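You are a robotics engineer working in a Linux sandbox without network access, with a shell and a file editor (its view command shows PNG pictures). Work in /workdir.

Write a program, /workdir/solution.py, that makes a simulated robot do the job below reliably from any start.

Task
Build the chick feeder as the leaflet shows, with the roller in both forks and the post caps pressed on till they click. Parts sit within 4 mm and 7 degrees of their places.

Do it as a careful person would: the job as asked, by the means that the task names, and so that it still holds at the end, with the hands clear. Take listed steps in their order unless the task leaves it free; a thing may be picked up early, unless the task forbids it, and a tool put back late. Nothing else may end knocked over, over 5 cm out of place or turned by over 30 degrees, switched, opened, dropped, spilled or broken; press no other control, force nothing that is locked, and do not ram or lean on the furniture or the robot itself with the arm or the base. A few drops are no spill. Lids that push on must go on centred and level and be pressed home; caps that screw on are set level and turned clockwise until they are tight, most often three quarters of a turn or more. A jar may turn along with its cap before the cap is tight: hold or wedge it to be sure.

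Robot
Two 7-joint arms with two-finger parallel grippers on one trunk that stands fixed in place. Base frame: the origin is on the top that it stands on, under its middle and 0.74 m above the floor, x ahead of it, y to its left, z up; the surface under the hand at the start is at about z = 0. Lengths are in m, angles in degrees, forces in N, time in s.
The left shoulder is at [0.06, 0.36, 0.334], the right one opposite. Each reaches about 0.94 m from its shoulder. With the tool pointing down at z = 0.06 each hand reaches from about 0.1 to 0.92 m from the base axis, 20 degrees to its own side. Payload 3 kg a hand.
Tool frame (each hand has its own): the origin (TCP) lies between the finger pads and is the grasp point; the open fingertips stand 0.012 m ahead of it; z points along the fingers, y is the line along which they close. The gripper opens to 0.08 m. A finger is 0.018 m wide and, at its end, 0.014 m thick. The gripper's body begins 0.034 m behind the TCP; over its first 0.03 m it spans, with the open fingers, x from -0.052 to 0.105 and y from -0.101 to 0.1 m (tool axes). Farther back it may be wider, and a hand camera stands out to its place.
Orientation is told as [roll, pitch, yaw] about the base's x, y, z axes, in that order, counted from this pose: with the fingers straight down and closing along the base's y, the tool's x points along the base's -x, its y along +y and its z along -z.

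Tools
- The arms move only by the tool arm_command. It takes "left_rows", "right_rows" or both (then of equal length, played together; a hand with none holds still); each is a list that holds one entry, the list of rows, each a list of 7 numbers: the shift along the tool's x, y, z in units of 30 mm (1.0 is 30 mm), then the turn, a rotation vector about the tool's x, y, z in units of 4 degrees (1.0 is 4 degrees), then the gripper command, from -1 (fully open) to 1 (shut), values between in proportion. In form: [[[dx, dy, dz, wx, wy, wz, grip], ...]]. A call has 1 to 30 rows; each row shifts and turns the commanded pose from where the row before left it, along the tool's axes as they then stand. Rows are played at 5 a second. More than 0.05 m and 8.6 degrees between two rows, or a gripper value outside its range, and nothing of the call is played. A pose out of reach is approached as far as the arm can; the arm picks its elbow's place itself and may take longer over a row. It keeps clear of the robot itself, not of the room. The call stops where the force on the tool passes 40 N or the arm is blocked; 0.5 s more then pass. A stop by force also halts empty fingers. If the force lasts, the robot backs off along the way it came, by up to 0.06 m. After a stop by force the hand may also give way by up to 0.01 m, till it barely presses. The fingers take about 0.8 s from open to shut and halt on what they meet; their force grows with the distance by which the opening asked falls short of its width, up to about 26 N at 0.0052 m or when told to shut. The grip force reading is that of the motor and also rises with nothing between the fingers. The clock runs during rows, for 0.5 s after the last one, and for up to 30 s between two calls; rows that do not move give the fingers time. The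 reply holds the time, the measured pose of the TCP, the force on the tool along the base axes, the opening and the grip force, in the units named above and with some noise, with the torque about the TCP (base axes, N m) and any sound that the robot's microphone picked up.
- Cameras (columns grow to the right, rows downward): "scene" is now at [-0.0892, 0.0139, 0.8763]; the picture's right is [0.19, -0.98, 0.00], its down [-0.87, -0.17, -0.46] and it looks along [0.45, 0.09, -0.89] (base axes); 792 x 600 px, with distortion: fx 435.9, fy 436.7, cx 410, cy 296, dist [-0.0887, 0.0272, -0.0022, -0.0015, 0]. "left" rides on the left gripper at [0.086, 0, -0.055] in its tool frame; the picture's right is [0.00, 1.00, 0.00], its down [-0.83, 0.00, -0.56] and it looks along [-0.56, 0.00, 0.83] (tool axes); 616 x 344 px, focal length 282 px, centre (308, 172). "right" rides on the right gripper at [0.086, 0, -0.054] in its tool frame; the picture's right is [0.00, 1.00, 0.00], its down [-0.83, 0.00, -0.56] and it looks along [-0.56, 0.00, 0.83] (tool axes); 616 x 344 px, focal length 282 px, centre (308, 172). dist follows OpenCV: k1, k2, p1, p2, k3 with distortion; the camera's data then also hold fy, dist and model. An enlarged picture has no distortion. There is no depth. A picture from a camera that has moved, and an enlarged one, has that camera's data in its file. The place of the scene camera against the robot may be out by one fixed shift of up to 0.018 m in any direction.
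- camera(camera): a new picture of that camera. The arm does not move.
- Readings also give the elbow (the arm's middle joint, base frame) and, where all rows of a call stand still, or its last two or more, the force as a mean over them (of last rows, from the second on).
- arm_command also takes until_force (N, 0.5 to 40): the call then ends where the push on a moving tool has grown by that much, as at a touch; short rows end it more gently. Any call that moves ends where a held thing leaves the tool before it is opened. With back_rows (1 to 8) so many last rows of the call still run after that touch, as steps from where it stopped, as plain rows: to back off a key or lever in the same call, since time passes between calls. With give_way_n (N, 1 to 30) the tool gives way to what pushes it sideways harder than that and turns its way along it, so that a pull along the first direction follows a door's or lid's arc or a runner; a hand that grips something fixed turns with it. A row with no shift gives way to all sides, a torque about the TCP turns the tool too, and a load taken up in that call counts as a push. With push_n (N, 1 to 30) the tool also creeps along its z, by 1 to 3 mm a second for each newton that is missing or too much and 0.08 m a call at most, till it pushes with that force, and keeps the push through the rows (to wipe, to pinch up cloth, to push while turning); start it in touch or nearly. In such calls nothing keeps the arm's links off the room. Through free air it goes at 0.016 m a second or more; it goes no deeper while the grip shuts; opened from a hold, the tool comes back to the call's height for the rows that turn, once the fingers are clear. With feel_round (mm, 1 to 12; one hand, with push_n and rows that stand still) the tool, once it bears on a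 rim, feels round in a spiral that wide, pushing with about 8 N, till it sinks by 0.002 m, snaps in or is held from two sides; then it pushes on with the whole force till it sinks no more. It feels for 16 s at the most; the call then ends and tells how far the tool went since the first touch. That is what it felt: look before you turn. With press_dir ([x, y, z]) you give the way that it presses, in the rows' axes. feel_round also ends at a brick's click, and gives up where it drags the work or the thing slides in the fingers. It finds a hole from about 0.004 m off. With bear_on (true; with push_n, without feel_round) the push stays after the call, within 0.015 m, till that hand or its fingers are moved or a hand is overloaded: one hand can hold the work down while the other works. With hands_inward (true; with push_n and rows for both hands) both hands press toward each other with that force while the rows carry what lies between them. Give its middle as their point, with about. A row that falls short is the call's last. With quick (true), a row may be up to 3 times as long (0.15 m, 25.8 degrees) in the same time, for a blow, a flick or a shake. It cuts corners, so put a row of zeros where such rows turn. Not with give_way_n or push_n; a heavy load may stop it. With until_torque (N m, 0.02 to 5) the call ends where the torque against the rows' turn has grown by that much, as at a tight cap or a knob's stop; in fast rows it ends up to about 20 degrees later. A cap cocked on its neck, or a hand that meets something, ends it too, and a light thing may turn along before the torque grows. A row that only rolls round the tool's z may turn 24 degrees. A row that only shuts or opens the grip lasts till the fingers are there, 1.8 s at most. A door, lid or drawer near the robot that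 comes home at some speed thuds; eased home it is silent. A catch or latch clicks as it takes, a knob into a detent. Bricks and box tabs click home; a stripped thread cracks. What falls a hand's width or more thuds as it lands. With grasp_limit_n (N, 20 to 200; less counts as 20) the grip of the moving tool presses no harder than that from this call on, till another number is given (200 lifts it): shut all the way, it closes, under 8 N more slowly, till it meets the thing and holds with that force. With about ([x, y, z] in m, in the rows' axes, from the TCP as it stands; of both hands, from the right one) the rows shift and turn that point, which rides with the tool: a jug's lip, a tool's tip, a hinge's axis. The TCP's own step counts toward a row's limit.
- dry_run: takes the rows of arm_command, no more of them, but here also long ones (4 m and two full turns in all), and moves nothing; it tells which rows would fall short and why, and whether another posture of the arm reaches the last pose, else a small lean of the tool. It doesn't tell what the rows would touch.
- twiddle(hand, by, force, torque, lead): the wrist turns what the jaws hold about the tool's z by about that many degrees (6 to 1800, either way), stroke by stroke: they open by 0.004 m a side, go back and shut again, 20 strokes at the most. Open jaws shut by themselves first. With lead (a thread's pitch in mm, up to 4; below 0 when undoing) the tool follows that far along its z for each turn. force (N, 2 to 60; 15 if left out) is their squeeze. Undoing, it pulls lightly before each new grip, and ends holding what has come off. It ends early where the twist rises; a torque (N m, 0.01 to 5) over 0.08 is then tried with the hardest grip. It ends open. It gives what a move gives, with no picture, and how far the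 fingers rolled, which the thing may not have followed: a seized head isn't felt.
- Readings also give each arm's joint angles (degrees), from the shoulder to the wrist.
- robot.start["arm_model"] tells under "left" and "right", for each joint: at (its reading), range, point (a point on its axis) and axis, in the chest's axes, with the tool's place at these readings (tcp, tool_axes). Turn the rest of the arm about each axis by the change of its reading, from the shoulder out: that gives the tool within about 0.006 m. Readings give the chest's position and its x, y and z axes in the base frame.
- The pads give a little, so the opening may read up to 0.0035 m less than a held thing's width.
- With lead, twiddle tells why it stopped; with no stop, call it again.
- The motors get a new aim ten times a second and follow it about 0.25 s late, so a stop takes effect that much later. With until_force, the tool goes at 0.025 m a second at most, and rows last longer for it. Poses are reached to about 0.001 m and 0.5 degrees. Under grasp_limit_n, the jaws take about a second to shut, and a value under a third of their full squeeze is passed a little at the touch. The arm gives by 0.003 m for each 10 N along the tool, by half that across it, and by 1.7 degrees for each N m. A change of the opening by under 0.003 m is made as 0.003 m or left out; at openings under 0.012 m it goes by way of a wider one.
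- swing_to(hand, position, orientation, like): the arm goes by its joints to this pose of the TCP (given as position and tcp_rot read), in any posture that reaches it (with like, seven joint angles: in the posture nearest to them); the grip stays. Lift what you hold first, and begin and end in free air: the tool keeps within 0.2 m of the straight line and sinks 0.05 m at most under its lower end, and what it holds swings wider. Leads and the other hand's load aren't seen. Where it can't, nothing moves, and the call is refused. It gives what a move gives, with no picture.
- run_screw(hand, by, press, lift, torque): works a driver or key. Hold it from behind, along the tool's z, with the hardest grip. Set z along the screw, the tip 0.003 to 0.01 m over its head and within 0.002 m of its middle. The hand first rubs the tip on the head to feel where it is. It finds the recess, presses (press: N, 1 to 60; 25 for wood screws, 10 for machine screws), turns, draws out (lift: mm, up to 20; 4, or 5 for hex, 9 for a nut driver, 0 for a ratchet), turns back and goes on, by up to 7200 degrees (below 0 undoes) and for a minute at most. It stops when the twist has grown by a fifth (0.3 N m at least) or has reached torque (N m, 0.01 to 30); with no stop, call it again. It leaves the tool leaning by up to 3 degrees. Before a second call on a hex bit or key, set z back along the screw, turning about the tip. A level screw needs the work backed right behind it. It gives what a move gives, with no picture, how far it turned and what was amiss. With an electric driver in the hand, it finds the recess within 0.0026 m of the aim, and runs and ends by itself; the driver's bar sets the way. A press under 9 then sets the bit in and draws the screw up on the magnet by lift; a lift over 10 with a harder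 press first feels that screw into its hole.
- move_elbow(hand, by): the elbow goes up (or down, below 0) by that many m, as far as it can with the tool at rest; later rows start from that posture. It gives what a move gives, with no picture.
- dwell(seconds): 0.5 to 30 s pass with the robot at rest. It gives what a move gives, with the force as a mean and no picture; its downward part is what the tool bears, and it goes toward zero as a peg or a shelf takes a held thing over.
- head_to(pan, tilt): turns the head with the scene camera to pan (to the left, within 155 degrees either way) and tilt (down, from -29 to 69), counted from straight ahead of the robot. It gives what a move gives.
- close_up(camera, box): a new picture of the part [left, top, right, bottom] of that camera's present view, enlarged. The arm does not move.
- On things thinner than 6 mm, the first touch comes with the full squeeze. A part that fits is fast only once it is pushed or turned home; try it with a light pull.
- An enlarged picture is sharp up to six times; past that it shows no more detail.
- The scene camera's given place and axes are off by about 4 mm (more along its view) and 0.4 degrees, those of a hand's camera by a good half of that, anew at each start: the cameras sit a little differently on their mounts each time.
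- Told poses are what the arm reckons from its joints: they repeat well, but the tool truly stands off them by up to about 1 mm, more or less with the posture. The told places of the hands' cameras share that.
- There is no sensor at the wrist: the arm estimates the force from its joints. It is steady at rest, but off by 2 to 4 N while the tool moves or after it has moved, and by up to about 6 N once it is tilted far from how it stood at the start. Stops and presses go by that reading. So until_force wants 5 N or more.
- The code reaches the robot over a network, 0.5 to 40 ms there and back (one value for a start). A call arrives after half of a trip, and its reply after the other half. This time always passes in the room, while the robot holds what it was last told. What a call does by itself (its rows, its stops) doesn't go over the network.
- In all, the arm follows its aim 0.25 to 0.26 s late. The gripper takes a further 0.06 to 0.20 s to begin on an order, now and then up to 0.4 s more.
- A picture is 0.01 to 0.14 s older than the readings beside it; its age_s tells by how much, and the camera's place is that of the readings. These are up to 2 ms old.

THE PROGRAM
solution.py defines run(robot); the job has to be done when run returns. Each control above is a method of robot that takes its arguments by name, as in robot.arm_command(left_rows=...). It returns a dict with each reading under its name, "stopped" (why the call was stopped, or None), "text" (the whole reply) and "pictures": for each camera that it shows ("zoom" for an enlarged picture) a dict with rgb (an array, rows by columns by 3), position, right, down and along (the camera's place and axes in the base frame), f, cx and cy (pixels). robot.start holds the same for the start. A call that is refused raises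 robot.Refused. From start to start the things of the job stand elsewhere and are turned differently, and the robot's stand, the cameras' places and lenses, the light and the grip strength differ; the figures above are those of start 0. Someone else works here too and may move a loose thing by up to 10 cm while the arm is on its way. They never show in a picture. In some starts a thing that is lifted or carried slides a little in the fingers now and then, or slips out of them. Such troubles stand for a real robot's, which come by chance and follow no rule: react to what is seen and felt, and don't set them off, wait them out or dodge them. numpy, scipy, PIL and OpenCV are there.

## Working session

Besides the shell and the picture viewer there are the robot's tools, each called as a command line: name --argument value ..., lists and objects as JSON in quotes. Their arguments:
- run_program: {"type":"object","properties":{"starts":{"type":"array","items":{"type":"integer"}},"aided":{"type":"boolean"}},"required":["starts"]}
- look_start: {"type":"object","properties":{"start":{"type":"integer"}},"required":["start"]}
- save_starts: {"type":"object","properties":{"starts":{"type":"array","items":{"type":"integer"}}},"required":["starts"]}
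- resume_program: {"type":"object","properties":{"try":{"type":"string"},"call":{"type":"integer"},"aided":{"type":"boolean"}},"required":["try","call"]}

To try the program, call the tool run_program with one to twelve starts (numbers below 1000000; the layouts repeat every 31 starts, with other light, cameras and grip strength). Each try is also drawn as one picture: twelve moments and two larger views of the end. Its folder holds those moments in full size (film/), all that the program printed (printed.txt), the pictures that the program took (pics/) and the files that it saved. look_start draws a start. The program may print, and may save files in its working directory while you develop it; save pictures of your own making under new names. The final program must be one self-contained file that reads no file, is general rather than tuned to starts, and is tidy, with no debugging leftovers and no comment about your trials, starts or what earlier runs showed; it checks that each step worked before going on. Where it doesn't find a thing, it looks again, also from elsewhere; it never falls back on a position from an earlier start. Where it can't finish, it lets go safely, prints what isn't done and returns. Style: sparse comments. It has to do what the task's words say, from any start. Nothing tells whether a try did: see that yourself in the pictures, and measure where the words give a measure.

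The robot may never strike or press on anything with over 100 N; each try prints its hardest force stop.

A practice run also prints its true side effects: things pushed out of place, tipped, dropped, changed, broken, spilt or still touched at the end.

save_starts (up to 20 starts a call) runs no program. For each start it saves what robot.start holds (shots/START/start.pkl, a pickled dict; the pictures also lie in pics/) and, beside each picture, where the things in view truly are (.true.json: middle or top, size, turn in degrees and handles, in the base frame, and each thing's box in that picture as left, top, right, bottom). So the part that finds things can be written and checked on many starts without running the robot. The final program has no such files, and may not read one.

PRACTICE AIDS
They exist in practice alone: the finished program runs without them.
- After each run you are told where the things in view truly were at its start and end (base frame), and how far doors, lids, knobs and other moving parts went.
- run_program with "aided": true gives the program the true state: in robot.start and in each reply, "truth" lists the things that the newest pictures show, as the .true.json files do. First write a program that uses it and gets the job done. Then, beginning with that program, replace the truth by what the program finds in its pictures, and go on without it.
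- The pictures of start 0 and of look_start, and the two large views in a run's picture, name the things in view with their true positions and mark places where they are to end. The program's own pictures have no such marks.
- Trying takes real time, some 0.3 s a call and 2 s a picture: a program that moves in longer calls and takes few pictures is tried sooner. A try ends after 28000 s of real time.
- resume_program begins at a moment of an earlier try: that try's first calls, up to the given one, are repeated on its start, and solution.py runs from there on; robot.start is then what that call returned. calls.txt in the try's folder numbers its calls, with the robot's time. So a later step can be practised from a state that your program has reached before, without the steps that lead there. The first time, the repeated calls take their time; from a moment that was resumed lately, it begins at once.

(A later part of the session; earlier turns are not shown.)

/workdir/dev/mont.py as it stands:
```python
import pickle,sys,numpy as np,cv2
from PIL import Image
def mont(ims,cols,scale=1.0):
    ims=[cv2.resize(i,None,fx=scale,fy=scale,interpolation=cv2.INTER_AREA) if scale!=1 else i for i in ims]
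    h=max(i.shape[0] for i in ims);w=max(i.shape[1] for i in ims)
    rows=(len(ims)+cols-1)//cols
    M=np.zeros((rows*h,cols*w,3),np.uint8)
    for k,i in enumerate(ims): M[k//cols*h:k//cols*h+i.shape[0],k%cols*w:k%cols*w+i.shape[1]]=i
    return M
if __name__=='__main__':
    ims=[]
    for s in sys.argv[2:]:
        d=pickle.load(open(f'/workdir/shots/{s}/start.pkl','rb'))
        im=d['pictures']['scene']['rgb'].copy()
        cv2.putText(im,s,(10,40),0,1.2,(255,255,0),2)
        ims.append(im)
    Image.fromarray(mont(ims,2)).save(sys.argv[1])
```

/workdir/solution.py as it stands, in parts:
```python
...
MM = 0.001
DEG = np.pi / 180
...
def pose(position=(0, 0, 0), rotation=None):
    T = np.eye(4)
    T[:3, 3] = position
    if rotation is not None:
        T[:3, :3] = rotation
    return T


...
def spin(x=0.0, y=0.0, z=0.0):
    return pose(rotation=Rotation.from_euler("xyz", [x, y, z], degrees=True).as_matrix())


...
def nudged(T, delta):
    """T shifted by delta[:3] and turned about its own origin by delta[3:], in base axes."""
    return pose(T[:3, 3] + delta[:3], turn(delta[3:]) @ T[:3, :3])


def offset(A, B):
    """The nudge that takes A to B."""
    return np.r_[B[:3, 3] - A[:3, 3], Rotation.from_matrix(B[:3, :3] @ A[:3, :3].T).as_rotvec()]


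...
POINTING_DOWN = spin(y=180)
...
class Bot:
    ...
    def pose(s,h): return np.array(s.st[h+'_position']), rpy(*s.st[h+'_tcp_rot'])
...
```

```bash
cd /workdir && cat dev/load.py dev/truth.py dev/exlib.py dev/ml.py && cat shots/0/pics/000_scene.true.json | head -150
```

```text
import glob,os,pickle,numpy as np,cv2
from PIL import Image
_src=sorted(glob.glob('/workdir/src/*.py'))
for _f in _src: exec(compile(open(_f).read(),_f,'exec'),globals())
from mont import mont
np.set_printoptions(precision=3,suppress=True,linewidth=170)
def draw(view,shape,T,others=(),im=None,col=(255,0,255),gain=1.0):
    im=np.clip(view.rgb*float(gain),0,255).astype(np.uint8) if im is None else im
    e=Edges(shape,T,[view],spread(0.1,0.01),others)
    if len(e.points):
        px,_=view.project(e.points)
        for p in px: cv2.circle(im,(int(round(p[0]*16)),int(round(p[1]*16))),12,col,-1,cv2.LINE_AA,4)
    return im
def show(ims,cols=2,sc=1.0,name='/workdir/dev/m.png'):
    M=mont(ims,cols)
    if sc!=1: M=cv2.resize(M,None,fx=sc,fy=sc,interpolation=cv2.INTER_CUBIC if sc>1 else cv2.INTER_AREA)
    Image.fromarray(M).save(name)
def fmt(T):
    return '%s %s'%(np.round(T[:3,3]*1000,2),np.round(Rotation.from_matrix(T[:3,:3]).as_euler('xyz',degrees=True),2))
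def sd(C): return np.round(np.sqrt(np.diag(C))/np.r_[[MM]*3,[DEG]*3],2)
from load import *
import json
def things(s):
    out={}
    for cam in ['scene','left','right']:
        for x in json.load(open(f'/workdir/shots/{s}/pics/000_{cam}.true.json'))['things']:
            out[(x['name'],tuple(x['centre']))]=x
    return list(out.values())
def placed(th):
    out=[]
    for x in th:
        c=x['centre'];n=x['name'];y=x['yaw']
        if n=='feeder base': out.append((BASE,pose((c[0],c[1],0.038))@spin(z=y)))
        if n=='feed trough': out.append((TROUGH,pose((c[0],c[1],c[2]-0.02))@spin(z=y)))
        if n=='wire hoop': out.append((HOOP,pose(c)@spin(z=90)@spin(y=-3)@shift(z=-0.047)))
        if n=='trough divider': out.append((DIVIDER,pose((c[0],c[1],c[2]-0.029))@spin(z=y)))
        if n=='forked post': out.append((POST,pose((c[0],c[1],c[2]-0.073))@spin(z=y)))
        if n=='guard roller': out.append((ROLLER,pose(c)@spin(z=y)))
        if n=='post cap': out.append((CAP,pose((c[0],c[1],c[2]-0.009))@spin(z=y)))
    if not any(s is BASE for s,_ in out):
        p=max((T for s,T in out if s is POST),key=lambda T:T[1,3]); out.append((BASE,pose((p[0,3]+0.01,p[1,3]-0.39,0.038))@spin(z=90)))
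    return out
def start(s): return pickle.load(open(f'/workdir/shots/{s}/start.pkl','rb'))
import numpy as np, time, pickle, os
from scipy.spatial.transform import Rotation as Rot
R0=np.diag([-1.,1.,-1.])
def rpy(r,p,y): return Rot.from_euler('xyz',[r,p,y],degrees=True).as_matrix()@R0
class Bot:
    def __init__(s,robot):
        s.r=robot; s.st=dict(robot.start); s.grip={'left':-1.,'right':-1.}; s.log=[]
    def upd(s,r):
        s.st.update({k:v for k,v in r.items() if k!='pictures'}); return r
    def pose(s,h): return np.array(s.st[h+'_position']), rpy(*s.st[h+'_tcp_rot'])
    def rows(s,h,p,R,step=0.04,astep=7,grip=None,tail=0):
        p0,Rr=s.pose(h); p=np.array(p,float)
        rv=Rot.from_matrix(Rr.T@R).as_rotvec(degrees=True)
        n=max(1,int(np.ceil(max(np.linalg.norm(p-p0)/step,np.linalg.norm(rv)/astep))))
        if grip is not None: s.grip[h]=grip
        out=[]
        for i in range(n):
            Ri=Rr@Rot.from_rotvec(rv*i/n,degrees=True).as_matrix()
            out.append([*(Ri.T@(p-p0)/n/0.03).tolist(),*(rv/n/4).tolist(),s.grip[h]])
        return out+[[0]*6+[s.grip[h]]]*tail
    def go(s,h,p,R,step=0.04,astep=7,grip=None,tail=0,show=False,**kw):
        rows=s.rows(h,p,R,step,astep,grip,tail)
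        for i in range(0,len(rows),30):
            t=time.time()
            r=s.upd(s.r.arm_command(**{h+'_rows':[rows[i:i+30]]},**kw))
            if show: print(r['text'],r.keys())
            if r['stopped']: print('STOP',r['stopped']); break
        q,Q=s.pose(h)
        print(h,'t=%.1f'%s.st['time_s'],'wall %.1f'%(time.time()-t),'at',q,s.st[h+'_tcp_rot'],'err',np.round((q-p)*1000,1),np.round(Rot.from_matrix(Q@R.T).as_rotvec(degrees=True),2),'F',s.st[h+'_wrist_force'],'w',s.st[h+'_gripper_width'],s.st[h+'_grasp_force'],list(r.get('pictures',{})))
        return r
    def pic(s,cam,box=None,tag=''):
        t=time.time()
        r=s.r.camera(camera=cam) if box is None else s.r.close_up(camera=cam,box=[int(b) for b in box])
        p=list(r['pictures'].values())[0]
        s.log.append(dict(p,cam=cam,tag=tag,box=box,truth=r.get('truth'),st={k:v for k,v in s.st.items() if k not in('pictures','truth','text')}))
        print('pic',len(s.log)-1,cam,tag,p['rgb'].shape,p['f'],'wall %.1f'%(time.time()-t))
        return p
    def save(s,name='log.pkl'):
        pickle.dump(s.log,open(name,'wb')); print(os.getcwd())
def proj(p,X):
    d=np.asarray(X,float)-p['position']
    z=d@p['along']; return np.stack([p['cx']+p['f']*(d@p['right'])/z,p['cy']+p['f']*(d@p['down'])/z],-1)
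def zoomat(b,cam,ref,X,k,tag=''):
    u=proj(ref,X); h,w=ref['rgb'].shape[:2]
    cx=np.clip(u[0],w/k/2,w-w/k/2); cy=np.clip(u[1],h/k/2,h-h/k/2)
    return b.pic(cam,[cx-w/k/2,cy-h/k/2,cx+w/k/2,cy+h/k/2],tag)
def lookpose(X,R,dist):
    cam=np.array([0.086,0,-0.055]); al=np.array([-0.5617,0,0.8273])
    return np.array(X)-R@(cam+al*dist)
import sys,numpy as np,pickle,cv2
from PIL import Image
from mont import mont
log=pickle.load(open(sys.argv[1],'rb')); cols=int(sys.argv[2]); sc=float(sys.argv[3])
ims=[]
for k in sys.argv[4:]:
    im=log[int(k)]['rgb'].copy(); cv2.putText(im,k+' '+log[int(k)].get('tag',''),(5,20),0,0.6,(255,255,0),1); ims.append(im)
M=mont(ims,cols)
if sc!=1: M=cv2.resize(M,None,fx=sc,fy=sc,interpolation=cv2.INTER_CUBIC if sc>1 else cv2.INTER_AREA)
Image.fromarray(M).save('/workdir/dev/m.png')
{"time_s": 0.0, "things": [{"name": "feed trough", "centre": [0.217, 0.078, 0.02], "size": [0.24, 0.056, 0.04], "yaw": 73.0, "tilt": 0, "foot_top_z": [0.0, 0.04], "box": [351, 313, 468, 394]}, {"name": "wire hoop", "centre": [0.415, -0.15, 0.052], "size": [0.005, 0.089, 0.096], "yaw": -90.0, "tilt": 3, "foot_top_z": [0.004, 0.1], "box": [522, 260, 537, 307]}, {"name": "wire hoop", "centre": [0.415, -0.194, 0.052], "size": [0.005, 0.089, 0.096], "yaw": -90.0, "tilt": 3, "foot_top_z": [0.004, 0.1], "box": [542, 263, 558, 310]}, {"name": "wire hoop", "centre": [0.415, -0.238, 0.052], "size": [0.005, 0.089, 0.096], "yaw": -90.0, "tilt": 3, "foot_top_z": [0.004, 0.1], "box": [562, 267, 579, 314]}, {"name": "wire hoop", "centre": [0.415, -0.282, 0.052], "size": [0.005, 0.089, 0.096], "yaw": -90.0, "tilt": 3, "foot_top_z": [0.004, 0.1], "box": [581, 270, 599, 317]}, {"name": "wire hoop", "centre": [0.415, -0.326, 0.052], "size": [0.005, 0.089, 0.096], "yaw": -90.0, "tilt":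 3, "foot_top_z": [0.004, 0.1], "box": [601, 274, 620, 321]}, {"name": "trough divider", "centre": [0.28, -0.15, 0.033], "size": [0.005, 0.05, 0.058], "yaw": -90.0, "tilt": 0, "foot_top_z": [0.004, 0.062], "box": [518, 326, 528, 357]}, {"name": "forked post", "centre": [0.375, 0.48, 0.076], "size": [0.026, 0.026, 0.145], "yaw": -90.0, "tilt": 0, "foot_top_z": [0.003, 0.148], "box": [226, 217, 260, 261]}, {"name": "trough divider", "centre": [0.28, -0.2, 0.033], "size": [0.005, 0.05, 0.058], "yaw": -90.0, "tilt": 0, "foot_top_z": [0.004, 0.062], "box": [541, 330, 552, 361]}, {"name": "forked post", "centre": [0.375, 0.405, 0.076], "size": [0.026, 0.026, 0.145], "yaw": -90.0, "tilt": 0, "foot_top_z": [0.003, 0.148], "box": [260, 222, 290, 267]}, {"name": "guard roller", "centre": [0.34, 0.335, 0.017], "size": [0.306, 0.026, 0.026], "yaw": 0.0, "tilt": 0, "foot_top_z": [0.004, 0.03], "box": [284, 226, 329, 343]}, {"name": "post cap", "centre": [0.511, -0.026, 0.009], "size": [0.034, 0.034, 0.018], "yaw": -123.0, "tilt": 0, "foot_top_z": [0.0, 0.018], "box": [466, 237, 486, 258]}, {"name": "post cap", "centre": [0.275, -0.345, 0.009], "size": [0.034, 0.034, 0.018], "yaw": -86.0, "tilt": 0, "foot_top_z": [0.0, 0.018], "box": [601, 356, 621, 375]}, {"name": "leaflet", "centre": [0.667, 0.109, 0.133], "size": [0.42, 0.193, 0.265], "yaw": -85.0, "tilt": 0, "foot_top_z": [0.0, 0.265], "box": [342, 90, 540, 229]}, {"name": "feeder base", "centre": [0.385, 0.09, 0.019], "size": [0.34, 0.12, 0.038], "yaw": -90.0, "tilt": 0, "foot_top_z": [0.0, 0.038], "box": [337, 242, 498, 322]}]}
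```

View /workdir/start0/pics/000_scene.png

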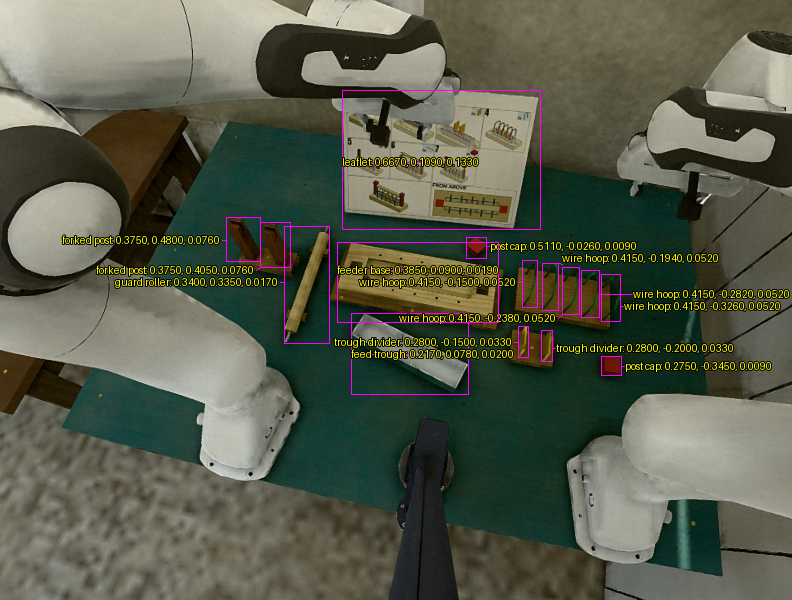

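```bash
cd /workdir && python3 dev/ml.py runs/006_start0/log.pkl 2 1.3 62 17 25 50 && cat dev/t4.py dev/t5.py dev/t3.py dev/plot.py
```

```text
from truth import *
from plot import Ax
ax=np.array([[Ax((-2,2.2),(-2.2,0.7)),Ax((-2,2.2),(-1.6,1.2))],[Ax((-2,2.2),(2.3,5.6)),Ax((-2,2.2),(-2.3,1))]])
col=dict(base=(0,0,255),trough=(120,120,120),hoop=(0,220,0),divider=(220,200,0),post=(60,20,0),roller=(255,0,255),cap=(255,0,0),table=(0,150,150),rack=(255,140,0))
for s in range(40):
    d=start(s); P=placed(things(s)); v=View(d['pictures']['scene'],'scene')
    B=[T for sh,T in P if sh is BASE][0]
    f=Fit(BASE,B,spread(8,0.5),[v],tries=300); v.T=B@inverse(f.T)@v.T
    lg=np.log(v.rgb.astype(np.float32)+6)
    def col_at(X):
        px=np.round(v.project(X)[0]).astype(int); px=px[v.shows(px)]
        return lg[px[:,1],px[:,0]]
    g=np.mgrid[0.1:0.55:0.01,-0.3:0.3:0.01].reshape(2,-1).T
    tb=col_at(np.c_[g,0*g[:,0]]); tb=tb[(tb[:,0]<tb[:,1]-0.3)]; ref=np.median(tb,0)
    rng=np.random.default_rng(0)
    S={'table':tb[rng.integers(0,len(tb),15)]}
    for sh,T in P:
        if sh is HOOP: X=carry(T,np.vstack([along(a,b,0.02) for a,b,r in sh.rods[1:4]]))
        elif sh is BASE: X=carry(T,np.c_[rng.uniform(-.16,.16,15),rng.uniform(-.05,.05,15),np.zeros(15)])
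        else: X=carry(T,sh.middle+sh.half*rng.uniform(-.5,.5,(10,3))+[0,0,0.01*(sh is not CAP and sh is not ROLLER)])
        S[sh.name]=np.vstack([S.get(sh.name,np.zeros((0,3))),col_at(X)])
    b=B[:3,3]; S['rack']=col_at(np.array([[b[0]+0.03,b[1]-0.25-0.044*k,0.02] for k in range(4)]+[[b[0]-0.068,b[1]+y,0.012] for y in (-.1,-.05,.05,.1)]))
    for n,c in S.items():
        ax[0,0].plot(c[:,0]-c[:,1],c[:,2]-c[:,1],col[n])
        ax[1,0].plot(c[:,0]-c[:,1],c.mean(1),col[n])
        c=c-np.median(S['base'],0)
        ax[0,1].plot(c[:,0]-c[:,1],c[:,2]-c[:,1],col[n])
        ax[1,1].plot(c[:,0]-c[:,1],c.mean(1),col[n])
    print(s,'%.2f'%f.support,np.round(offset(B,f.T)[:3]*1000),np.exp(ref).round(),np.exp(np.median(S['base'],0)).round(),end=' | ')
show([a.im for a in ax.flat])
from truth import *
ims=[]
for s,z in ((14,0.0),(13,0.0)):
    d=start(s); P=placed(things(s)); v=View(d['pictures']['scene'],'scene')
    B=[T for sh,T in P if sh is BASE][0]
    f=Fit(BASE,B,spread(8,0.5),[v],tries=300); v.T=B@inverse(f.T)@v.T
    st=0.002
    ys,xs=np.meshgrid(np.arange(0.9,-1.1,-st),np.arange(1.0,-0.2,-st))
    u=v.project(np.stack([xs,ys,0*xs+z],-1))[0].astype(np.float32)
    im=cv2.remap(v.rgb,u[...,0],u[...,1],cv2.INTER_CUBIC)
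    im=np.clip(im*1.3,0,255).astype(np.uint8)
    for y in np.arange(-1,0.9,0.1):
        c=int((0.9-y)/st); cv2.line(im,(c,0),(c,im.shape[0]),(255,255,0) if abs(y)<0.01 else (90,90,200),1); cv2.putText(im,'%.1f'%y,(c+2,12),0,0.4,(255,255,0))
    for x in np.arange(-0.1,1,0.1):
        c=int((1-x)/st); cv2.line(im,(0,c),(im.shape[1],c),(90,90,200),1); cv2.putText(im,'%.1f'%x,(2,c-2),0,0.4,(255,255,0))
    ims.append(im)
show(ims,1,1.3)
L=pickle.load(open('/workdir/runs/006_start0/log.pkl','rb')); L0=pickle.load(open('/workdir/runs/005_start0/log.pkl','rb'))
def tri(*obs):
    A=np.zeros((3,3));b=np.zeros(3)
    for p,px in obs:
        v=View(p,'x'); r=unit(v.rays(np.array(px,float))); Q=np.eye(3)-np.outer(r,r); A+=Q;b+=Q@v.eye
    return np.linalg.solve(A,b)
v=View(L[62],'r')
print('leaflet front foot',v.at_height(np.array([[(1130-739)/1.2,40/1.2],[(991-739)/1.2,69/1.2]]),0))
v=View(L[61],'r'); print('foot',v.at_height(np.array([[152/1.2,170/1.2],[110/1.2,126/1.2]]),0.0), 'table edge',v.at_height(np.array([[464/1.2,236/1.2],[593/1.2,0]]),0.0))
from load import *
L=pickle.load(open('/workdir/runs/006_start0/log.pkl','rb'))
B=pose((0.385,0.09,0.038))@spin(z=90)
M=Mounts()
G=([0,1,2,3],[4,5,6,7],[8,9,10,11],[12,13,14,15],[33,34,35,36],[37,38,39,40],[41,42,43,44],[45,46,47,48])
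V=lambda g:[View(L[i],L[i]['cam'],M.mend[L[i]['cam']]) for i in g]
for g in G:
    vs=V(g); f=Fit(BASE,B,spread(3,0.5),vs[1:]); M.add(vs[1],f)
def opt(make,p,steps,T,groups,cov,others=()):
    vss=[V(g) for g in groups]; Ts=[T]*len(groups)
    def ev(p,keep=False):
        s=make(*p); tot=0
        for k,vs in enumerate(vss):
            f=Fit(s,Ts[k],cov,vs,others,tries=24); tot+=f.support
            if keep: Ts[k]=f.T
        return tot/len(vss)
    p=list(p); best=ev(p,True)
    for sc in (1,1,0.5,0.25):
        for i in range(len(p)):
            for sg in (1,-1):
                while True:
                    q=list(p); q[i]+=sg*steps[i]*sc; v=ev(q)
                    if v>best+1e-4: p,best=q,v
                    else: break
        best=ev(p,True)
    print(np.round(p,2),'%.3f'%best,[fmt(t) for t in Ts]); return make(*p),Ts
def hoop(span,zc,top,r):
    half = [(0, span, 16.0), (0, span, zc), (0, top, 93.5)]
    path = [(x, -y, z) for x, y, z in half] + half[::-1]
    return Shape("hoop", rods=[(a, b, r * MM) for a, b in outline(path, closed=False)],step=3*MM)
s,Ts=opt(hoop,[42,70,21,2.5],[0.4,1,1,0.1],pose((0.415,-0.323,0.004))@spin(y=-3)@spin(z=90) if 0 else pose((0.415,-0.3235,0.004))@spin(z=90)@spin(y=-3),[range(49,56)],spread(1,1))
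ims=[draw(V([i])[0],s,Ts[0],gain=2) for i in (51,53)]
def post(slot,root):
    face = [(-13, 20), (13, 20), (13, 145), (slot, 145), (slot, root), (-slot, root), (-slot, 145), (-13, 145)]
    boxes = [box(13, 13, (0, root))] + [box(13, (slot * s, 13 * s), (root, 145)) for s in (-1, 1)]
    edges = [e for x in (-13, 13) for e in outline([(x, y, z) for y, z in face])]
    edges += [e for y, z in face for e in outline([(-13, y, z), (13, y, z)], closed=False)]
    return Shape("post", boxes, edges=edges,step=2*MM)
s,Ts=opt(post,[3.7,119],[0.2,1],pose((0.375,0.4057,0.003))@spin(z=90),[[28,29]],spread(0.5,0.2))
ims+=[draw(V([i])[0],s,Ts[0],gain=2) for i in (28,)]
def trough(w,fl,rz,ry,ra,rb,at):
    boxes = [box(120, 28, (0, fl))]
    edges = box_edges(box(120, 28, (0, 40))) + rectangle(120-w, 28-w, 40)+ rectangle(120-w, 28-w, fl)
    for s in (-1, 1):
        boxes += [box(120, ((28-w) * s, 28 * s), (0, 40)), box(((120-w) * s, 120 * s), 28, (0, 40))]
        for x in (-at,at):
            for k in (-1,1):
                b=box((x+k*ra,x+k*rb),(ry*s,(28-w)*s),(fl,rz)); boxes.append(b); edges+=outline([(x+k*ra,(28-w)*s,rz),(x+k*ra,ry*s,rz),(x+k*rb,ry*s,rz),(x+k*rb,(28-w)*s,rz)],False)
    return Shape("trough", boxes, edges=edges,step=1.5*MM)
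s,Ts=opt(trough,[2,2,39,22,3.3,5.5,24],[0.2,0.5,1,0.5,0.2,0.2,0.3],pose((0.2172,0.0779,0))@spin(z=73.2),[range(16,20),range(20,24)],spread(0.7,0.3))
ims+=[draw(V([i])[0],s,Ts[k],gain=1.5) for i,k in ((17,0),(21,1),(22,1))]
show(ims,2,1.25)
# roller ends
for i,sg in ((31,1),(32,-1)):
    v=V([i])[0]; xs=np.arange(0.11,0.17,0.0001); P=np.stack([0.34+sg*xs,0*xs+0.3358,0*xs+0.017],1)
    for dz in (0,0.008):
        pr=v.sample(v.project(P+[0,0,dz])[0][None])[0]; d=np.linalg.norm(np.gradient(pr,axis=0),axis=1)
        print(i,dz,[(round(xs[k]*1000,1),round(float(d[k]),4)) for k in range(5,len(d)-5) if d[k]==d[k-5:k+6].max() and d[k]>0.2*d.max()])
import numpy as np,cv2
class Ax:
    def __init__(s,xr,yr,w=700,h=520,step=0.5):
        s.xr,s.yr,s.w,s.h=xr,yr,w,h; s.im=np.full((h,w,3),255,np.uint8)
        for x in np.arange(np.ceil(xr[0]/step)*step,xr[1],step):
            u=s.px(x,0)[0]; cv2.line(s.im,(u,0),(u,h),(200,200,200)); cv2.putText(s.im,'%.1f'%x,(u,h-4),0,0.4,(0,0,0))
        for y in np.arange(np.ceil(yr[0]/step)*step,yr[1],step):
            v=s.px(0,y)[1]; cv2.line(s.im,(0,v),(w,v),(200,200,200)); cv2.putText(s.im,'%.1f'%y,(2,v),0,0.4,(0,0,0))
    def px(s,x,y): return int((x-s.xr[0])/(s.xr[1]-s.xr[0])*s.w),int((s.yr[1]-y)/(s.yr[1]-s.yr[0])*s.h)
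    def plot(s,X,Y,c):
        for x,y in zip(X,Y): cv2.circle(s.im,s.px(x,y),1,c,-1)
```

View /workdir/dev/m.png

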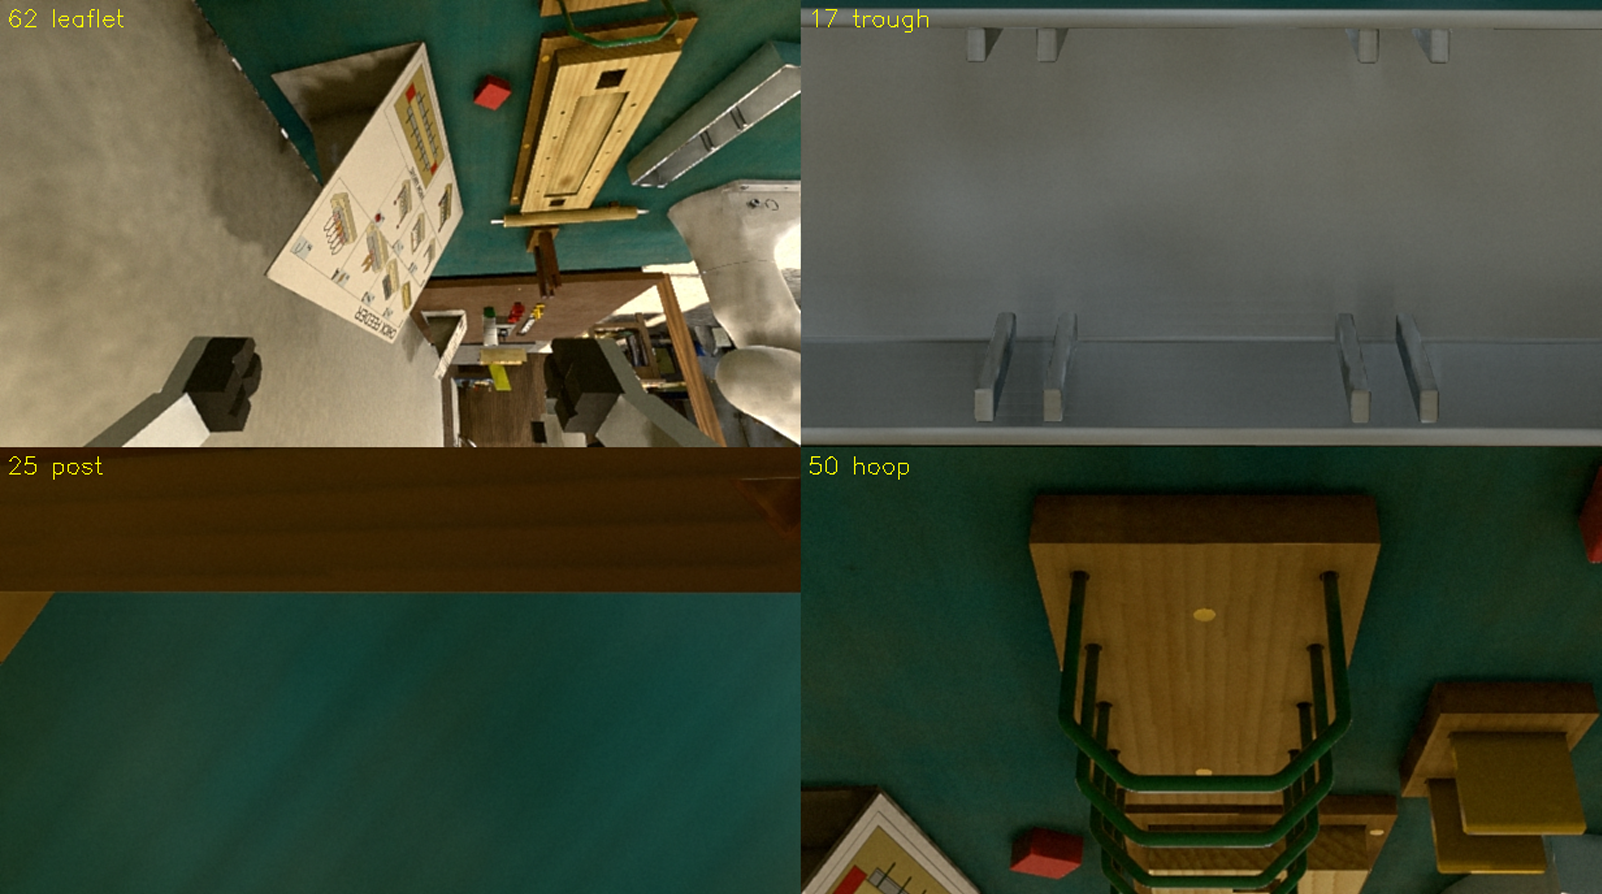

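```bash
cd /workdir && cat > dev/build.sh <<'E'
#!/bin/sh
# build.sh [extra files...] : src + extras -> solution.py
cd /workdir && cat src/*.py "$@" > solution.py && python3 -m py_compile solution.py && rm -rf __pycache__
E
chmod +x dev/build.sh
cat > dev/x1.py <<'E'

def run(robot):
    st=dict(robot.start)
    def read(h,r): return pose(r[h+'_position'])@spin(*r[h+'_tcp_rot'])@POINTING_DOWN
    for h,P0 in (('right',pose((0.385,0.0,0.2))@POINTING_DOWN),('left',pose((0.385,0.3,0.25))@spin(z=-90)@POINTING_DOWN)):
        r=robot.swing_to(hand=h,position=P0[:3,3].tolist(),orientation=[0,0,0 if h=='right' else -90])
        cmd=[P0.copy()]
        def rep(tag,r):
            d=offset(cmd[0],read(h,r)); print('%-10s t=%.1f cmd %s err %s %s F %s'%(tag,r['time_s'],np.round((cmd[0][:3,3]-P0[:3,3])*1000,2),np.round(d[:3]*1000,1),np.round(d[3:]/DEG,1),r[h+'_wrist_force']),r['stopped'] or '')
        def mv(tag,segs,**kw):
            rows=[]
            for d,n in segs:
                for i in range(n):
                    dd=np.r_[np.array(d[:3])*MM,np.array((list(d)+[0,0,0])[3:6])*DEG]/n; R=cmd[0][:3,:3]
                    rows.append([*(R.T@dd[:3]/0.03),*(R.T@dd[3:]/DEG/4),-1.0]); cmd[0]=nudged(cmd[0],dd)
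            rep(tag,robot.arm_command(**{h+'_rows':[[[float(x) for x in w] for w in rows]]},**kw))
        rep('swing',r)
        mv('down30',[((0,0,-30),6)])
        for i in range(6): mv('updown x',[((0,0,6),2),((0.25,0,-6),2)])
        for i in range(6): mv('updown y',[((0,0,6),2),((0,0.25,-6),2)])
        for i in range(4): mv('updown rz',[((0,0,6),2),((0,0,-6,0,0,0.2),2)])
        for i in range(4): mv('updown rx',[((0,0,6),2),((0,0,-6,0.2,0,0),2)])
        for i in range(5): mv('down3',[((0,0,-3),1)])
        for i in range(5): mv('down1.2',[((0,0,-1.2),1)])
        for i in range(3): mv('up10',[((0,0,10),2)])
        for i in range(3): mv('uf',[((0,0,-10),4)],until_force=6)
        for i in range(2): mv('up15',[((0,0,15),1)])
        for i in range(3): mv('uf slow',[((0,0,-6),6)],until_force=6)
        for i in range(3): mv('x3',[((3,0,0),1)])
        mv('down',[((0,0,-6),2)])
        for i in range(3): mv('y3',[((0,3,0),1)])
        mv('down',[((0,0,-6),2)])
        if h=='right': robot.swing_to(hand=h,position=[0.45,-0.36,0.5],orientation=[0,0,0])
E
dev/build.sh dev/x1.py
```

```text
(no output)
```

run_program --starts '[0]'

```text
start 0: the program ran to its end; ended at 115 s after 103 calls; force stops 0; side effects: none; picture: runs/008_start0/film.png
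truly, at the start (base frame, m): feed trough middle [0.217, 0.078, 0.02], turned 73.0 degrees; wire hoop middle [0.415, -0.15, 0.052], turned -90.0 degrees; wire hoop middle [0.415, -0.194, 0.052], turned -90.0 degrees; wire hoop middle [0.415, -0.238, 0.052], turned -90.0 degrees; wire hoop middle [0.415, -0.282, 0.052], turned -90.0 degrees; wire hoop middle [0.415, -0.326, 0.052], turned -90.0 degrees; trough divider middle [0.28, -0.15, 0.033], turned -90.0 degrees; forked post middle [0.375, 0.48, 0.076], turned -90.0 degrees; trough divider middle [0.28, -0.2, 0.033], turned -90.0 degrees; forked post middle [0.375, 0.405, 0.076], turned -90.0 degrees; guard roller middle [0.34, 0.335, 0.017], turned 0.0 degrees; post cap middle [0.511, -0.026, 0.009], turned -123.0 degrees; post cap middle [0.275, -0.345, 0.009], turned -86.0 degrees; leaflet middle [0.667, 0.109, 0.133], turned -85.0 degrees; feeder base middle [0.385, 0.09, 0.019], turned -90.0 degrees
truly, at the end (base frame, m): feed trough middle [0.217, 0.078, 0.02], turned 73.0 degrees; wire hoop middle [0.415, -0.15, 0.052], turned -90.0 degrees; wire hoop middle [0.415, -0.194, 0.052], turned -90.0 degrees; wire hoop middle [0.415, -0.238, 0.052], turned -90.0 degrees; wire hoop middle [0.415, -0.282, 0.052], turned -90.0 degrees; wire hoop middle [0.415, -0.326, 0.052], turned -90.0 degrees; trough divider middle [0.28, -0.15, 0.033], turned -90.0 degrees; forked post middle [0.375, 0.48, 0.076], turned -90.0 degrees; trough divider middle [0.28, -0.2, 0.033], turned -90.0 degrees; forked post middle [0.375, 0.405, 0.076], turned -90.0 degrees; guard roller middle [0.34, 0.335, 0.017], turned 0.0 degrees; post cap middle [0.511, -0.026, 0.009], turned -123.0 degrees; post cap middle [0.275, -0.345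, 0.009], turned -86.0 degrees; feeder base middle [0.385, 0.09, 0.019], turned -90.0 degrees; leaflet middle [0.667, 0.109, 0.133], turned -85.0 degrees
7] 
down3      t=92.5 cmd [  1.5   1.5 -45. ] err [-0.3  0.1  0.3] [-0.2  0.3 -0.1] F [1.7, 1.4, 0.3] 
down1.2    t=93.2 cmd [  1.5   1.5 -46.2] err [-0.5  0.2  0.2] [-0.2  0.3 -0.1] F [1.5, 1.2, -0.1] 
down1.2    t=93.9 cmd [  1.5   1.5 -47.4] err [-0.3 -0.1 -0.3] [-0.2  0.2 -0.1] F [1.7, 0.6, -0.2] 
down1.2    t=94.6 cmd [  1.5   1.5 -48.6] err [-0.3  0.1 -0.1] [-0.2  0.2 -0.1] F [1.5, 0.4, -0.7] 
down1.2    t=95.3 cmd [  1.5   1.5 -49.8] err [-0.2  0.2  0.2] [-0.2  0.2 -0.1] F [1.4, 1.3, 0.1] 
down1.2    t=96.0 cmd [  1.5   1.5 -51. ] err [-0.4  0.2  0.5] [-0.2  0.2 -0.1] F [1.6, 1.7, 0.4] 
up10       t=97.0 cmd [  1.5   1.5 -41. ] err [-0.7  0.2  0.1] [-0.2  0.2 -0.1] F [1.3, 0.5, 0.0] 
up10       t=97.9 cmd [  1.5   1.5 -31. ] err [ 0.1  0.2 -0.2] [-0.2  0.2 -0.1] F [1.4, 1.6, -0.6] 
up10       t=98.8 cmd [  1.5   1.5 -21. ] err [ 0.   0.5 -0.2] [-0.2  0.2 -0.1] F [1.2, 0.8, -0.3] 
uf         t=100.1 cmd [  1.5   1.5 -31. ] err [-0.2  0.4 -0.1] [-0.2  0.2 -0.1] F [2.3, 1.4, 0.1] 
uf         t=101.4 cmd [  1.5   1.5 -41. ] err [-0.5  0.4 -0.1] [-0.2  0.2 -0.1] F [1.1, 1.9, 0.4] 
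uf         t=102.7 cmd [  1.5   1.5 -51. ] err [-0.5  0.5  0.3] [-0.2  0.2 -0.1] F [0.8, 2.3, 1.0] 
up15       t=103.4 cmd [  1.5   1.5 -36. ] err [-0.6  0.6  0.1] [-0.2  0.2 -0.1] F [1.5, 1.9, -0.1] 
up15       t=104.1 cmd [  1.5   1.5 -21. ] err [-0.4  0.6  0.3] [-0.2  0.2 -0.1] F [1.1, 1.2, -0.4] 
uf slow    t=105.8 cmd [  1.5   1.5 -27. ] err [-0.5  0.5  0. ] [-0.2  0.3 -0.1] F [2.3, 1.1, 0.2] 
uf slow    t=107.5 cmd [  1.5   1.5 -33. ] err [-0.2  0.4 -0.3] [-0.2  0.2 -0.1] F [1.1, 1.6, 0.0] 
uf slow    t=109.2 cmd [  1.5   1.5 -39. ] err [-0.6  0.5  0.2] [-0.2  0.2 -0.1] F [1.4, 0.0, 0.6] 
x3         t=110.0 cmd [  4.5   1.5 -39. ] err [-0.8  1.   0.3] [-0.2  0.2 -0.1] F [1.7, 1.4, 0.8] 
x3         t=110.7 cmd [  7.5   1.5 -39. ] err [0.2 0.7 0.1] [-0.2  0.3 -0.1] F [0.1, 0.8, 1.0] 
x3         t=111.4 cmd [ 10.5   1.5 -39. ] err [-0.6  1.1  0.1] [-0.2  0.3 -0.1] F [0.7, 1.1, 1.2] 
down       t=112.3 cmd [ 10.5   1.5 -45. ] err [-0.5  1.5 -0.1] [-0.2  0.2 -0.1] F [1.0, 1.0, 0.1] 
y3         t=113.0 cmd [ 10.5   4.5 -45. ] err [ 0.1  1.2 -0.2] [-0.2  0.2 -0.1] F [1.0, 1.4, 0.1] 
y3         t=113.7 cmd [ 10.5   7.5 -45. ] err [-0.7  0.9 -0.4] [-0.2  0.2 -0.1] F [1.3, 0.4, 0.8] 
y3         t=114.4 cmd [ 10.5  10.5 -45. ] err [-0.1  1.  -0.4] [-0.2  0.2 -0.1] F [0.9, 0.6, -0.4] 
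down       t=115.3 cmd [ 10.5  10.5 -51. ] err [-0.2  0.8  0.8] [-0.2  0.3 -0.1] F [1.2, 0.5, 0.7]
```

```bash
cd /workdir && cat runs/008_start0/printed.txt | head -80
```

```text
swing      t=2.0 cmd [0. 0. 0.] err [-0.4  0.1 -0.1] [-0.1 -0.1 -0. ] F [-0.4, -1.2, -1.7] 
down30     t=3.7 cmd [  0.   0. -30.] err [ 0.2  0.2 -0.3] [0. 0. 0.] F [0.1, -0.6, -1.1] 
updown x   t=5.0 cmd [  0.25   0.   -30.  ] err [0.  0.3 0.1] [0. 0. 0.] F [0.4, -0.3, -0.9] 
updown x   t=6.3 cmd [  0.5   0.  -30. ] err [-0.4  0.7  0.2] [0. 0. 0.] F [-0.8, -2.2, -0.3] 
updown x   t=7.6 cmd [  0.75   0.   -30.  ] err [-0.7  0.6  0.2] [0. 0. 0.] F [-0.7, -2.8, -0.8] 
updown x   t=8.9 cmd [  1.   0. -30.] err [-0.2  0.3  0.4] [0. 0. 0.] F [-0.5, -1.8, -0.9] 
updown x   t=10.2 cmd [  1.25   0.   -30.  ] err [-0.6  0.2  0.1] [0. 0. 0.] F [-0.4, -2.8, 0.3] 
updown x   t=11.5 cmd [  1.5   0.  -30. ] err [ 0.   0.1 -0.2] [0. 0. 0.] F [-1.0, -1.5, -0.3] 
updown y   t=12.8 cmd [  1.5    0.25 -30.  ] err [ 0.  -0.2  0. ] [0. 0. 0.] F [-0.7, -2.0, -0.7] 
updown y   t=14.2 cmd [  1.5   0.5 -30. ] err [ 0.  -0.2 -0.3] [0. 0. 0.] F [-0.7, -1.4, -0.5] 
updown y   t=15.5 cmd [  1.5    0.75 -30.  ] err [ 0.  -0.4 -0.3] [0. 0. 0.] F [0.0, -2.6, -0.4] 
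updown y   t=16.8 cmd [  1.5   1.  -30. ] err [ 0.  -0.6 -0.3] [0. 0. 0.] F [1.0, -1.8, -0.3] 
updown y   t=18.1 cmd [  1.5    1.25 -30.  ] err [ 0.1 -0.8 -0.1] [0. 0. 0.] F [0.8, -1.9, -0.5] 
updown y   t=19.4 cmd [  1.5   1.5 -30. ] err [ 0.  -0.1  0.2] [0. 0. 0.] F [1.0, -0.6, 0.1] 
updown rz  t=20.7 cmd [  1.5   1.5 -30. ] err [-0.1 -0.2  0.1] [ 0.   0.  -0.2] F [-0.9, -1.7, 0.0] 
updown rz  t=22.0 cmd [  1.5   1.5 -30. ] err [-0.1 -0.5 -0.5] [-0.   0.   0.2] F [-1.8, -1.4, -0.5] 
updown rz  t=23.3 cmd [  1.5   1.5 -30. ] err [-0.2 -0.5 -0.2] [ 0.   0.  -0.1] F [0.0, -0.4, -0.8] 
updown rz  t=24.6 cmd [  1.5   1.5 -30. ] err [-0.3 -0.5 -0.7] [ 0.  -0.  -0.3] F [0.5, 0.0, -0.9] 
updown rx  t=25.9 cmd [  1.5   1.5 -30. ] err [-0.3 -0.5 -0.2] [-0.2  0.  -0.3] F [-0.3, -0.1, -0.9] 
updown rx  t=27.2 cmd [  1.5   1.5 -30. ] err [-0.5 -0.4  0.3] [-0.1  0.1  0.1] F [-0.4, -1.3, 0.5] 
updown rx  t=28.5 cmd [  1.5   1.5 -30. ] err [-0.5 -0.3  0.2] [-0.3  0.1  0.1] F [-1.2, -1.9, 0.2] 
updown rx  t=29.9 cmd [  1.5   1.5 -30. ] err [-0.3 -0.4  0. ] [-0.   0.1  0.1] F [-1.7, -2.4, 0.4] 
down3      t=30.6 cmd [  1.5   1.5 -33. ] err [-0.3 -0.2  0.2] [-0.   0.1  0.1] F [-1.7, -1.8, -0.3] 
down3      t=31.3 cmd [  1.5   1.5 -36. ] err [ 0.  -0.5  0.2] [0.1 0.1 0.1] F [-1.2, -1.3, 0.1] 
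down3      t=32.0 cmd [  1.5   1.5 -39. ] err [-0.1 -0.3  0.1] [-0.   0.1  0.1] F [-0.8, -1.4, -0.3] 
down3      t=32.7 cmd [  1.5   1.5 -42. ] err [-0.1 -0.5  0.1] [-0.   0.1  0.1] F [-1.6, -1.1, -0.2] 
down3      t=33.4 cmd [  1.5   1.5 -45. ] err [-0.1 -0.4  0.1] [0.1 0.1 0.1] F [-1.6, -0.8, -0.2] 
down1.2    t=34.1 cmd [  1.5   1.5 -46.2] err [-0.2 -0.4  0. ] [0.1 0.1 0.1] F [-1.4, -0.7, 0.1] 
down1.2    t=34.8 cmd [  1.5   1.5 -47.4] err [-0.1 -0.5  0.3] [0.1 0.1 0.1] F [-1.2, 0.1, 0.4] 
down1.2    t=35.5 cmd [  1.5   1.5 -48.6] err [-0.1 -0.4 -0.2] [-0.   0.1  0.1] F [-0.9, -0.5, 0.9] 
down1.2    t=36.2 cmd [  1.5   1.5 -49.8] err [ 0.1 -0.6  0.1] [-0.   0.1  0.1] F [-0.8, -0.6, 1.2] 
down1.2    t=36.9 cmd [  1.5   1.5 -51. ] err [-0.2 -0.3  0.4] [-0.   0.1  0.1] F [-1.0, -0.5, 1.5] 
up10       t=37.9 cmd [  1.5   1.5 -41. ] err [ 0.1 -0.   0.2] [0.1 0.1 0.1] F [-0.9, -1.6, -1.1] 
up10       t=38.8 cmd [  1.5   1.5 -31. ] err [-0.4 -0.1 -0.3] [-0.   0.1  0.1] F [-0.9, -1.9, -0.9] 
up10       t=39.7 cmd [  1.5   1.5 -21. ] err [-0.1 -0.2 -0.2] [0.1 0.1 0.1] F [-0.9, -1.2, -0.4] 
uf         t=41.0 cmd [  1.5   1.5 -31. ] err [0.  0.1 0.3] [-0.   0.1  0.1] F [-1.1, -1.6, 0.0] 
uf         t=42.3 cmd [  1.5   1.5 -41. ] err [-0.1  0.3  0.2] [-0.   0.1  0.1] F [-1.0, -0.9, -0.3] 
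uf         t=43.6 cmd [  1.5   1.5 -51. ] err [ 0.   0.7 -0.5] [-0.   0.1  0.1] F [-1.0, -0.8, -0.1] 
up15       t=44.3 cmd [  1.5   1.5 -36. ] err [-0.1  0.5  0.2] [0.1 0.1 0.1] F [-1.3, -1.7, 0.0] 
up15       t=45.0 cmd [  1.5   1.5 -21. ] err [-0.4  0.2  0.1] [0.1 0.1 0.1] F [0.0, -1.2, 0.2] 
uf slow    t=46.7 cmd [  1.5   1.5 -27. ] err [-0.2  0.4  0.2] [-0.   0.1  0.1] F [-0.2, -1.1, 0.7] 
uf slow    t=48.4 cmd [  1.5   1.5 -33. ] err [-0.3  1.2 -0.2] [-0.   0.1  0.1] F [-1.0, -0.7, 0.9] 
uf slow    t=50.1 cmd [  1.5   1.5 -39. ] err [ 0.   0.9 -0.1] [-0.   0.1  0.1] F [-1.0, -1.5, 0.1] 
x3         t=50.9 cmd [  4.5   1.5 -39. ] err [-0.3  0.7 -0.1] [0.1 0.1 0.1] F [-0.9, -1.5, 0.3] 
x3         t=51.6 cmd [  7.5   1.5 -39. ] err [-0.4  1.3 -0.2] [-0.   0.1  0.1] F [-0.6, -1.6, -0.6] 
x3         t=52.3 cmd [ 10.5   1.5 -39. ] err [-0.3  0.9 -0.2] [-0.   0.1  0.1] F [-1.2, -2.2, -1.1] 
down       t=53.2 cmd [ 10.5   1.5 -45. ] err [-0.4  0.7 -0.1] [-0.   0.1  0.1] F [-1.3, -2.6, -0.7] 
y3         t=53.9 cmd [ 10.5   4.5 -45. ] err [-0.1  1.3 -0.2] [-0.   0.2  0.1] F [-0.9, -2.5, -0.6] 
y3         t=54.6 cmd [ 10.5   7.5 -45. ] err [-0.5  0.8  0.1] [-0.   0.1  0.1] F [-0.8, -2.7, -0.6] 
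y3         t=55.3 cmd [ 10.5  10.5 -45. ] err [-0.1  1.7 -0.2] [-0.   0.1  0.1] F [-1.5, -2.9, -0.8] 
down       t=56.2 cmd [ 10.5  10.5 -51. ] err [-0.3  1.4  0.6] [0.1 0.1 0.1] F [-1.4, -2.1, -1.4] 
swing      t=61.1 cmd [0. 0. 0.] err [-0.4  0.3  0.2] [0.1 0.1 0. ] F [1.2, 0.7, -0.1] 
down30     t=62.8 cmd [  0.   0. -30.] err [-0.1  0.1  0.3] [0.1 0.1 0.1] F [0.7, 2.1, 0.4] 
updown x   t=64.1 cmd [  0.25   0.   -30.  ] err [0.  0.1 0. ] [0.1 0.1 0.1] F [1.5, 2.1, 1.2] 
updown x   t=65.4 cmd [  0.5   0.  -30. ] err [-0.1 -0.4  0.1] [0.1 0.1 0.1] F [1.5, 1.1, 1.1] 
updown x   t=66.7 cmd [  0.75   0.   -30.  ] err [-0.4 -0.3  0. ] [0.1 0.1 0.1] F [1.6, 1.3, 0.1] 
updown x   t=68.0 cmd [  1.   0. -30.] err [-0.2  0.1 -0.1] [0.1 0.1 0.1] F [1.6, 1.2, 0.7] 
updown x   t=69.3 cmd [  1.25   0.   -30.  ] err [-0.3 -0.7 -0.3] [0.2 0.1 0.1] F [1.9, 1.4, 0.5] 
updown x   t=70.6 cmd [  1.5   0.  -30. ] err [0.2 0.1 0. ] [0.1 0.1 0.1] F [1.5, 1.9, 1.0] 
updown y   t=72.0 cmd [  1.5    0.25 -30.  ] err [ 0.1 -0.1 -0.1] [0.1 0.1 0.1] F [1.5, 1.4, 0.4] 
updown y   t=73.3 cmd [  1.5   0.5 -30. ] err [-0.1 -0.2  0.5] [0.1 0.1 0.1] F [1.9, 0.6, 0.1] 
updown y   t=74.6 cmd [  1.5    0.75 -30.  ] err [-0.2 -0.3 -0.1] [0.1 0.1 0.1] F [1.9, 0.6, 0.7] 
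updown y   t=75.9 cmd [  1.5   1.  -30. ] err [-0.3 -0.4  0.2] [0.1 0.1 0.1] F [1.4, 1.1, 0.8] 
updown y   t=77.2 cmd [  1.5    1.25 -30.  ] err [-0.5 -0.7  0. ] [0.1 0.1 0.1] F [0.8, 1.3, 1.3] 
updown y   t=78.5 cmd [  1.5   1.5 -30. ] err [-0.7 -0.8  0.2] [0.1 0.1 0.1] F [0.8, 1.1, 0.9] 
updown rz  t=79.8 cmd [  1.5   1.5 -30. ] err [ 0.3 -0.5  0. ] [ 0.1  0.1 -0.1] F [1.4, 1.4, 0.6] 
updown rz  t=81.1 cmd [  1.5   1.5 -30. ] err [ 0.2 -0.4  0.3] [ 0.1  0.1 -0.3] F [1.3, 1.5, 0.6] 
updown rz  t=82.4 cmd [  1.5   1.5 -30. ] err [-0.1 -0.2  0.4] [0.1 0.1 0. ] F [1.4, 0.6, -0.2] 
updown rz  t=83.7 cmd [  1.5   1.5 -30. ] err [ 0.  -0.9  0.1] [ 0.1  0.1 -0.2] F [1.8, 1.6, 0.1] 
updown rx  t=85.0 cmd [  1.5   1.5 -30. ] err [-0.2 -0.7  0.1] [-0.1  0.1 -0.2] F [1.1, 1.4, -0.3] 
updown rx  t=86.3 cmd [  1.5   1.5 -30. ] err [-0.3 -0.2  0.4] [-0.3  0.1 -0.2] F [1.1, 0.1, 0.0] 
updown rx  t=87.7 cmd [  1.5   1.5 -30. ] err [-0.3  0.   0.4] [-0.   0.2 -0.1] F [0.5, 1.0, 0.1] 
updown rx  t=89.0 cmd [  1.5   1.5 -30. ] err [-0.3  0.   0. ] [-0.2  0.2 -0.1] F [1.7, 0.6, 0.1] 
down3      t=89.7 cmd [  1.5   1.5 -33. ] err [-0.7  0.  -0.1] [-0.2  0.2 -0.1] F [0.9, 0.7, 1.1] 
down3      t=90.4 cmd [  1.5   1.5 -36. ] err [-0.6  0.1 -0.1] [-0.2  0.3 -0.1] F [1.0, 1.3, 0.6] 
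down3      t=91.1 cmd [  1.5   1.5 -39. ] err [-0.5  0.1  0.3] [-0.2  0.3 -0.1] F [0.4, 1.3, 0.8] 
down3      t=91.8 cmd [  1.5   1.5 -42. ] err [-0.6 -0.3 -0.1] [-0.2  0.2 -0.1] F [2.2, 1.4, 0.7] 
down3      t=92.5 cmd [  1.5   1.5 -45. ] err [-0.3  0.1  0.3] [-0.2  0.3 -0.1] F [1.7, 1.4, 0.3] 
down1.2    t=93.2 cmd [  1.5   1.5 -46.2] err [-0.5  0.2  0.2] [-0.2  0.3 -0.1] F [1.5, 1.2, -0.1] 
down1.2    t=93.9 cmd [  1.5   1.5 -47.4] err [-0.3 -0.1 -0.3] [-0.2  0.2 -0.1] F [1.7, 0.6, -0.2] 
```

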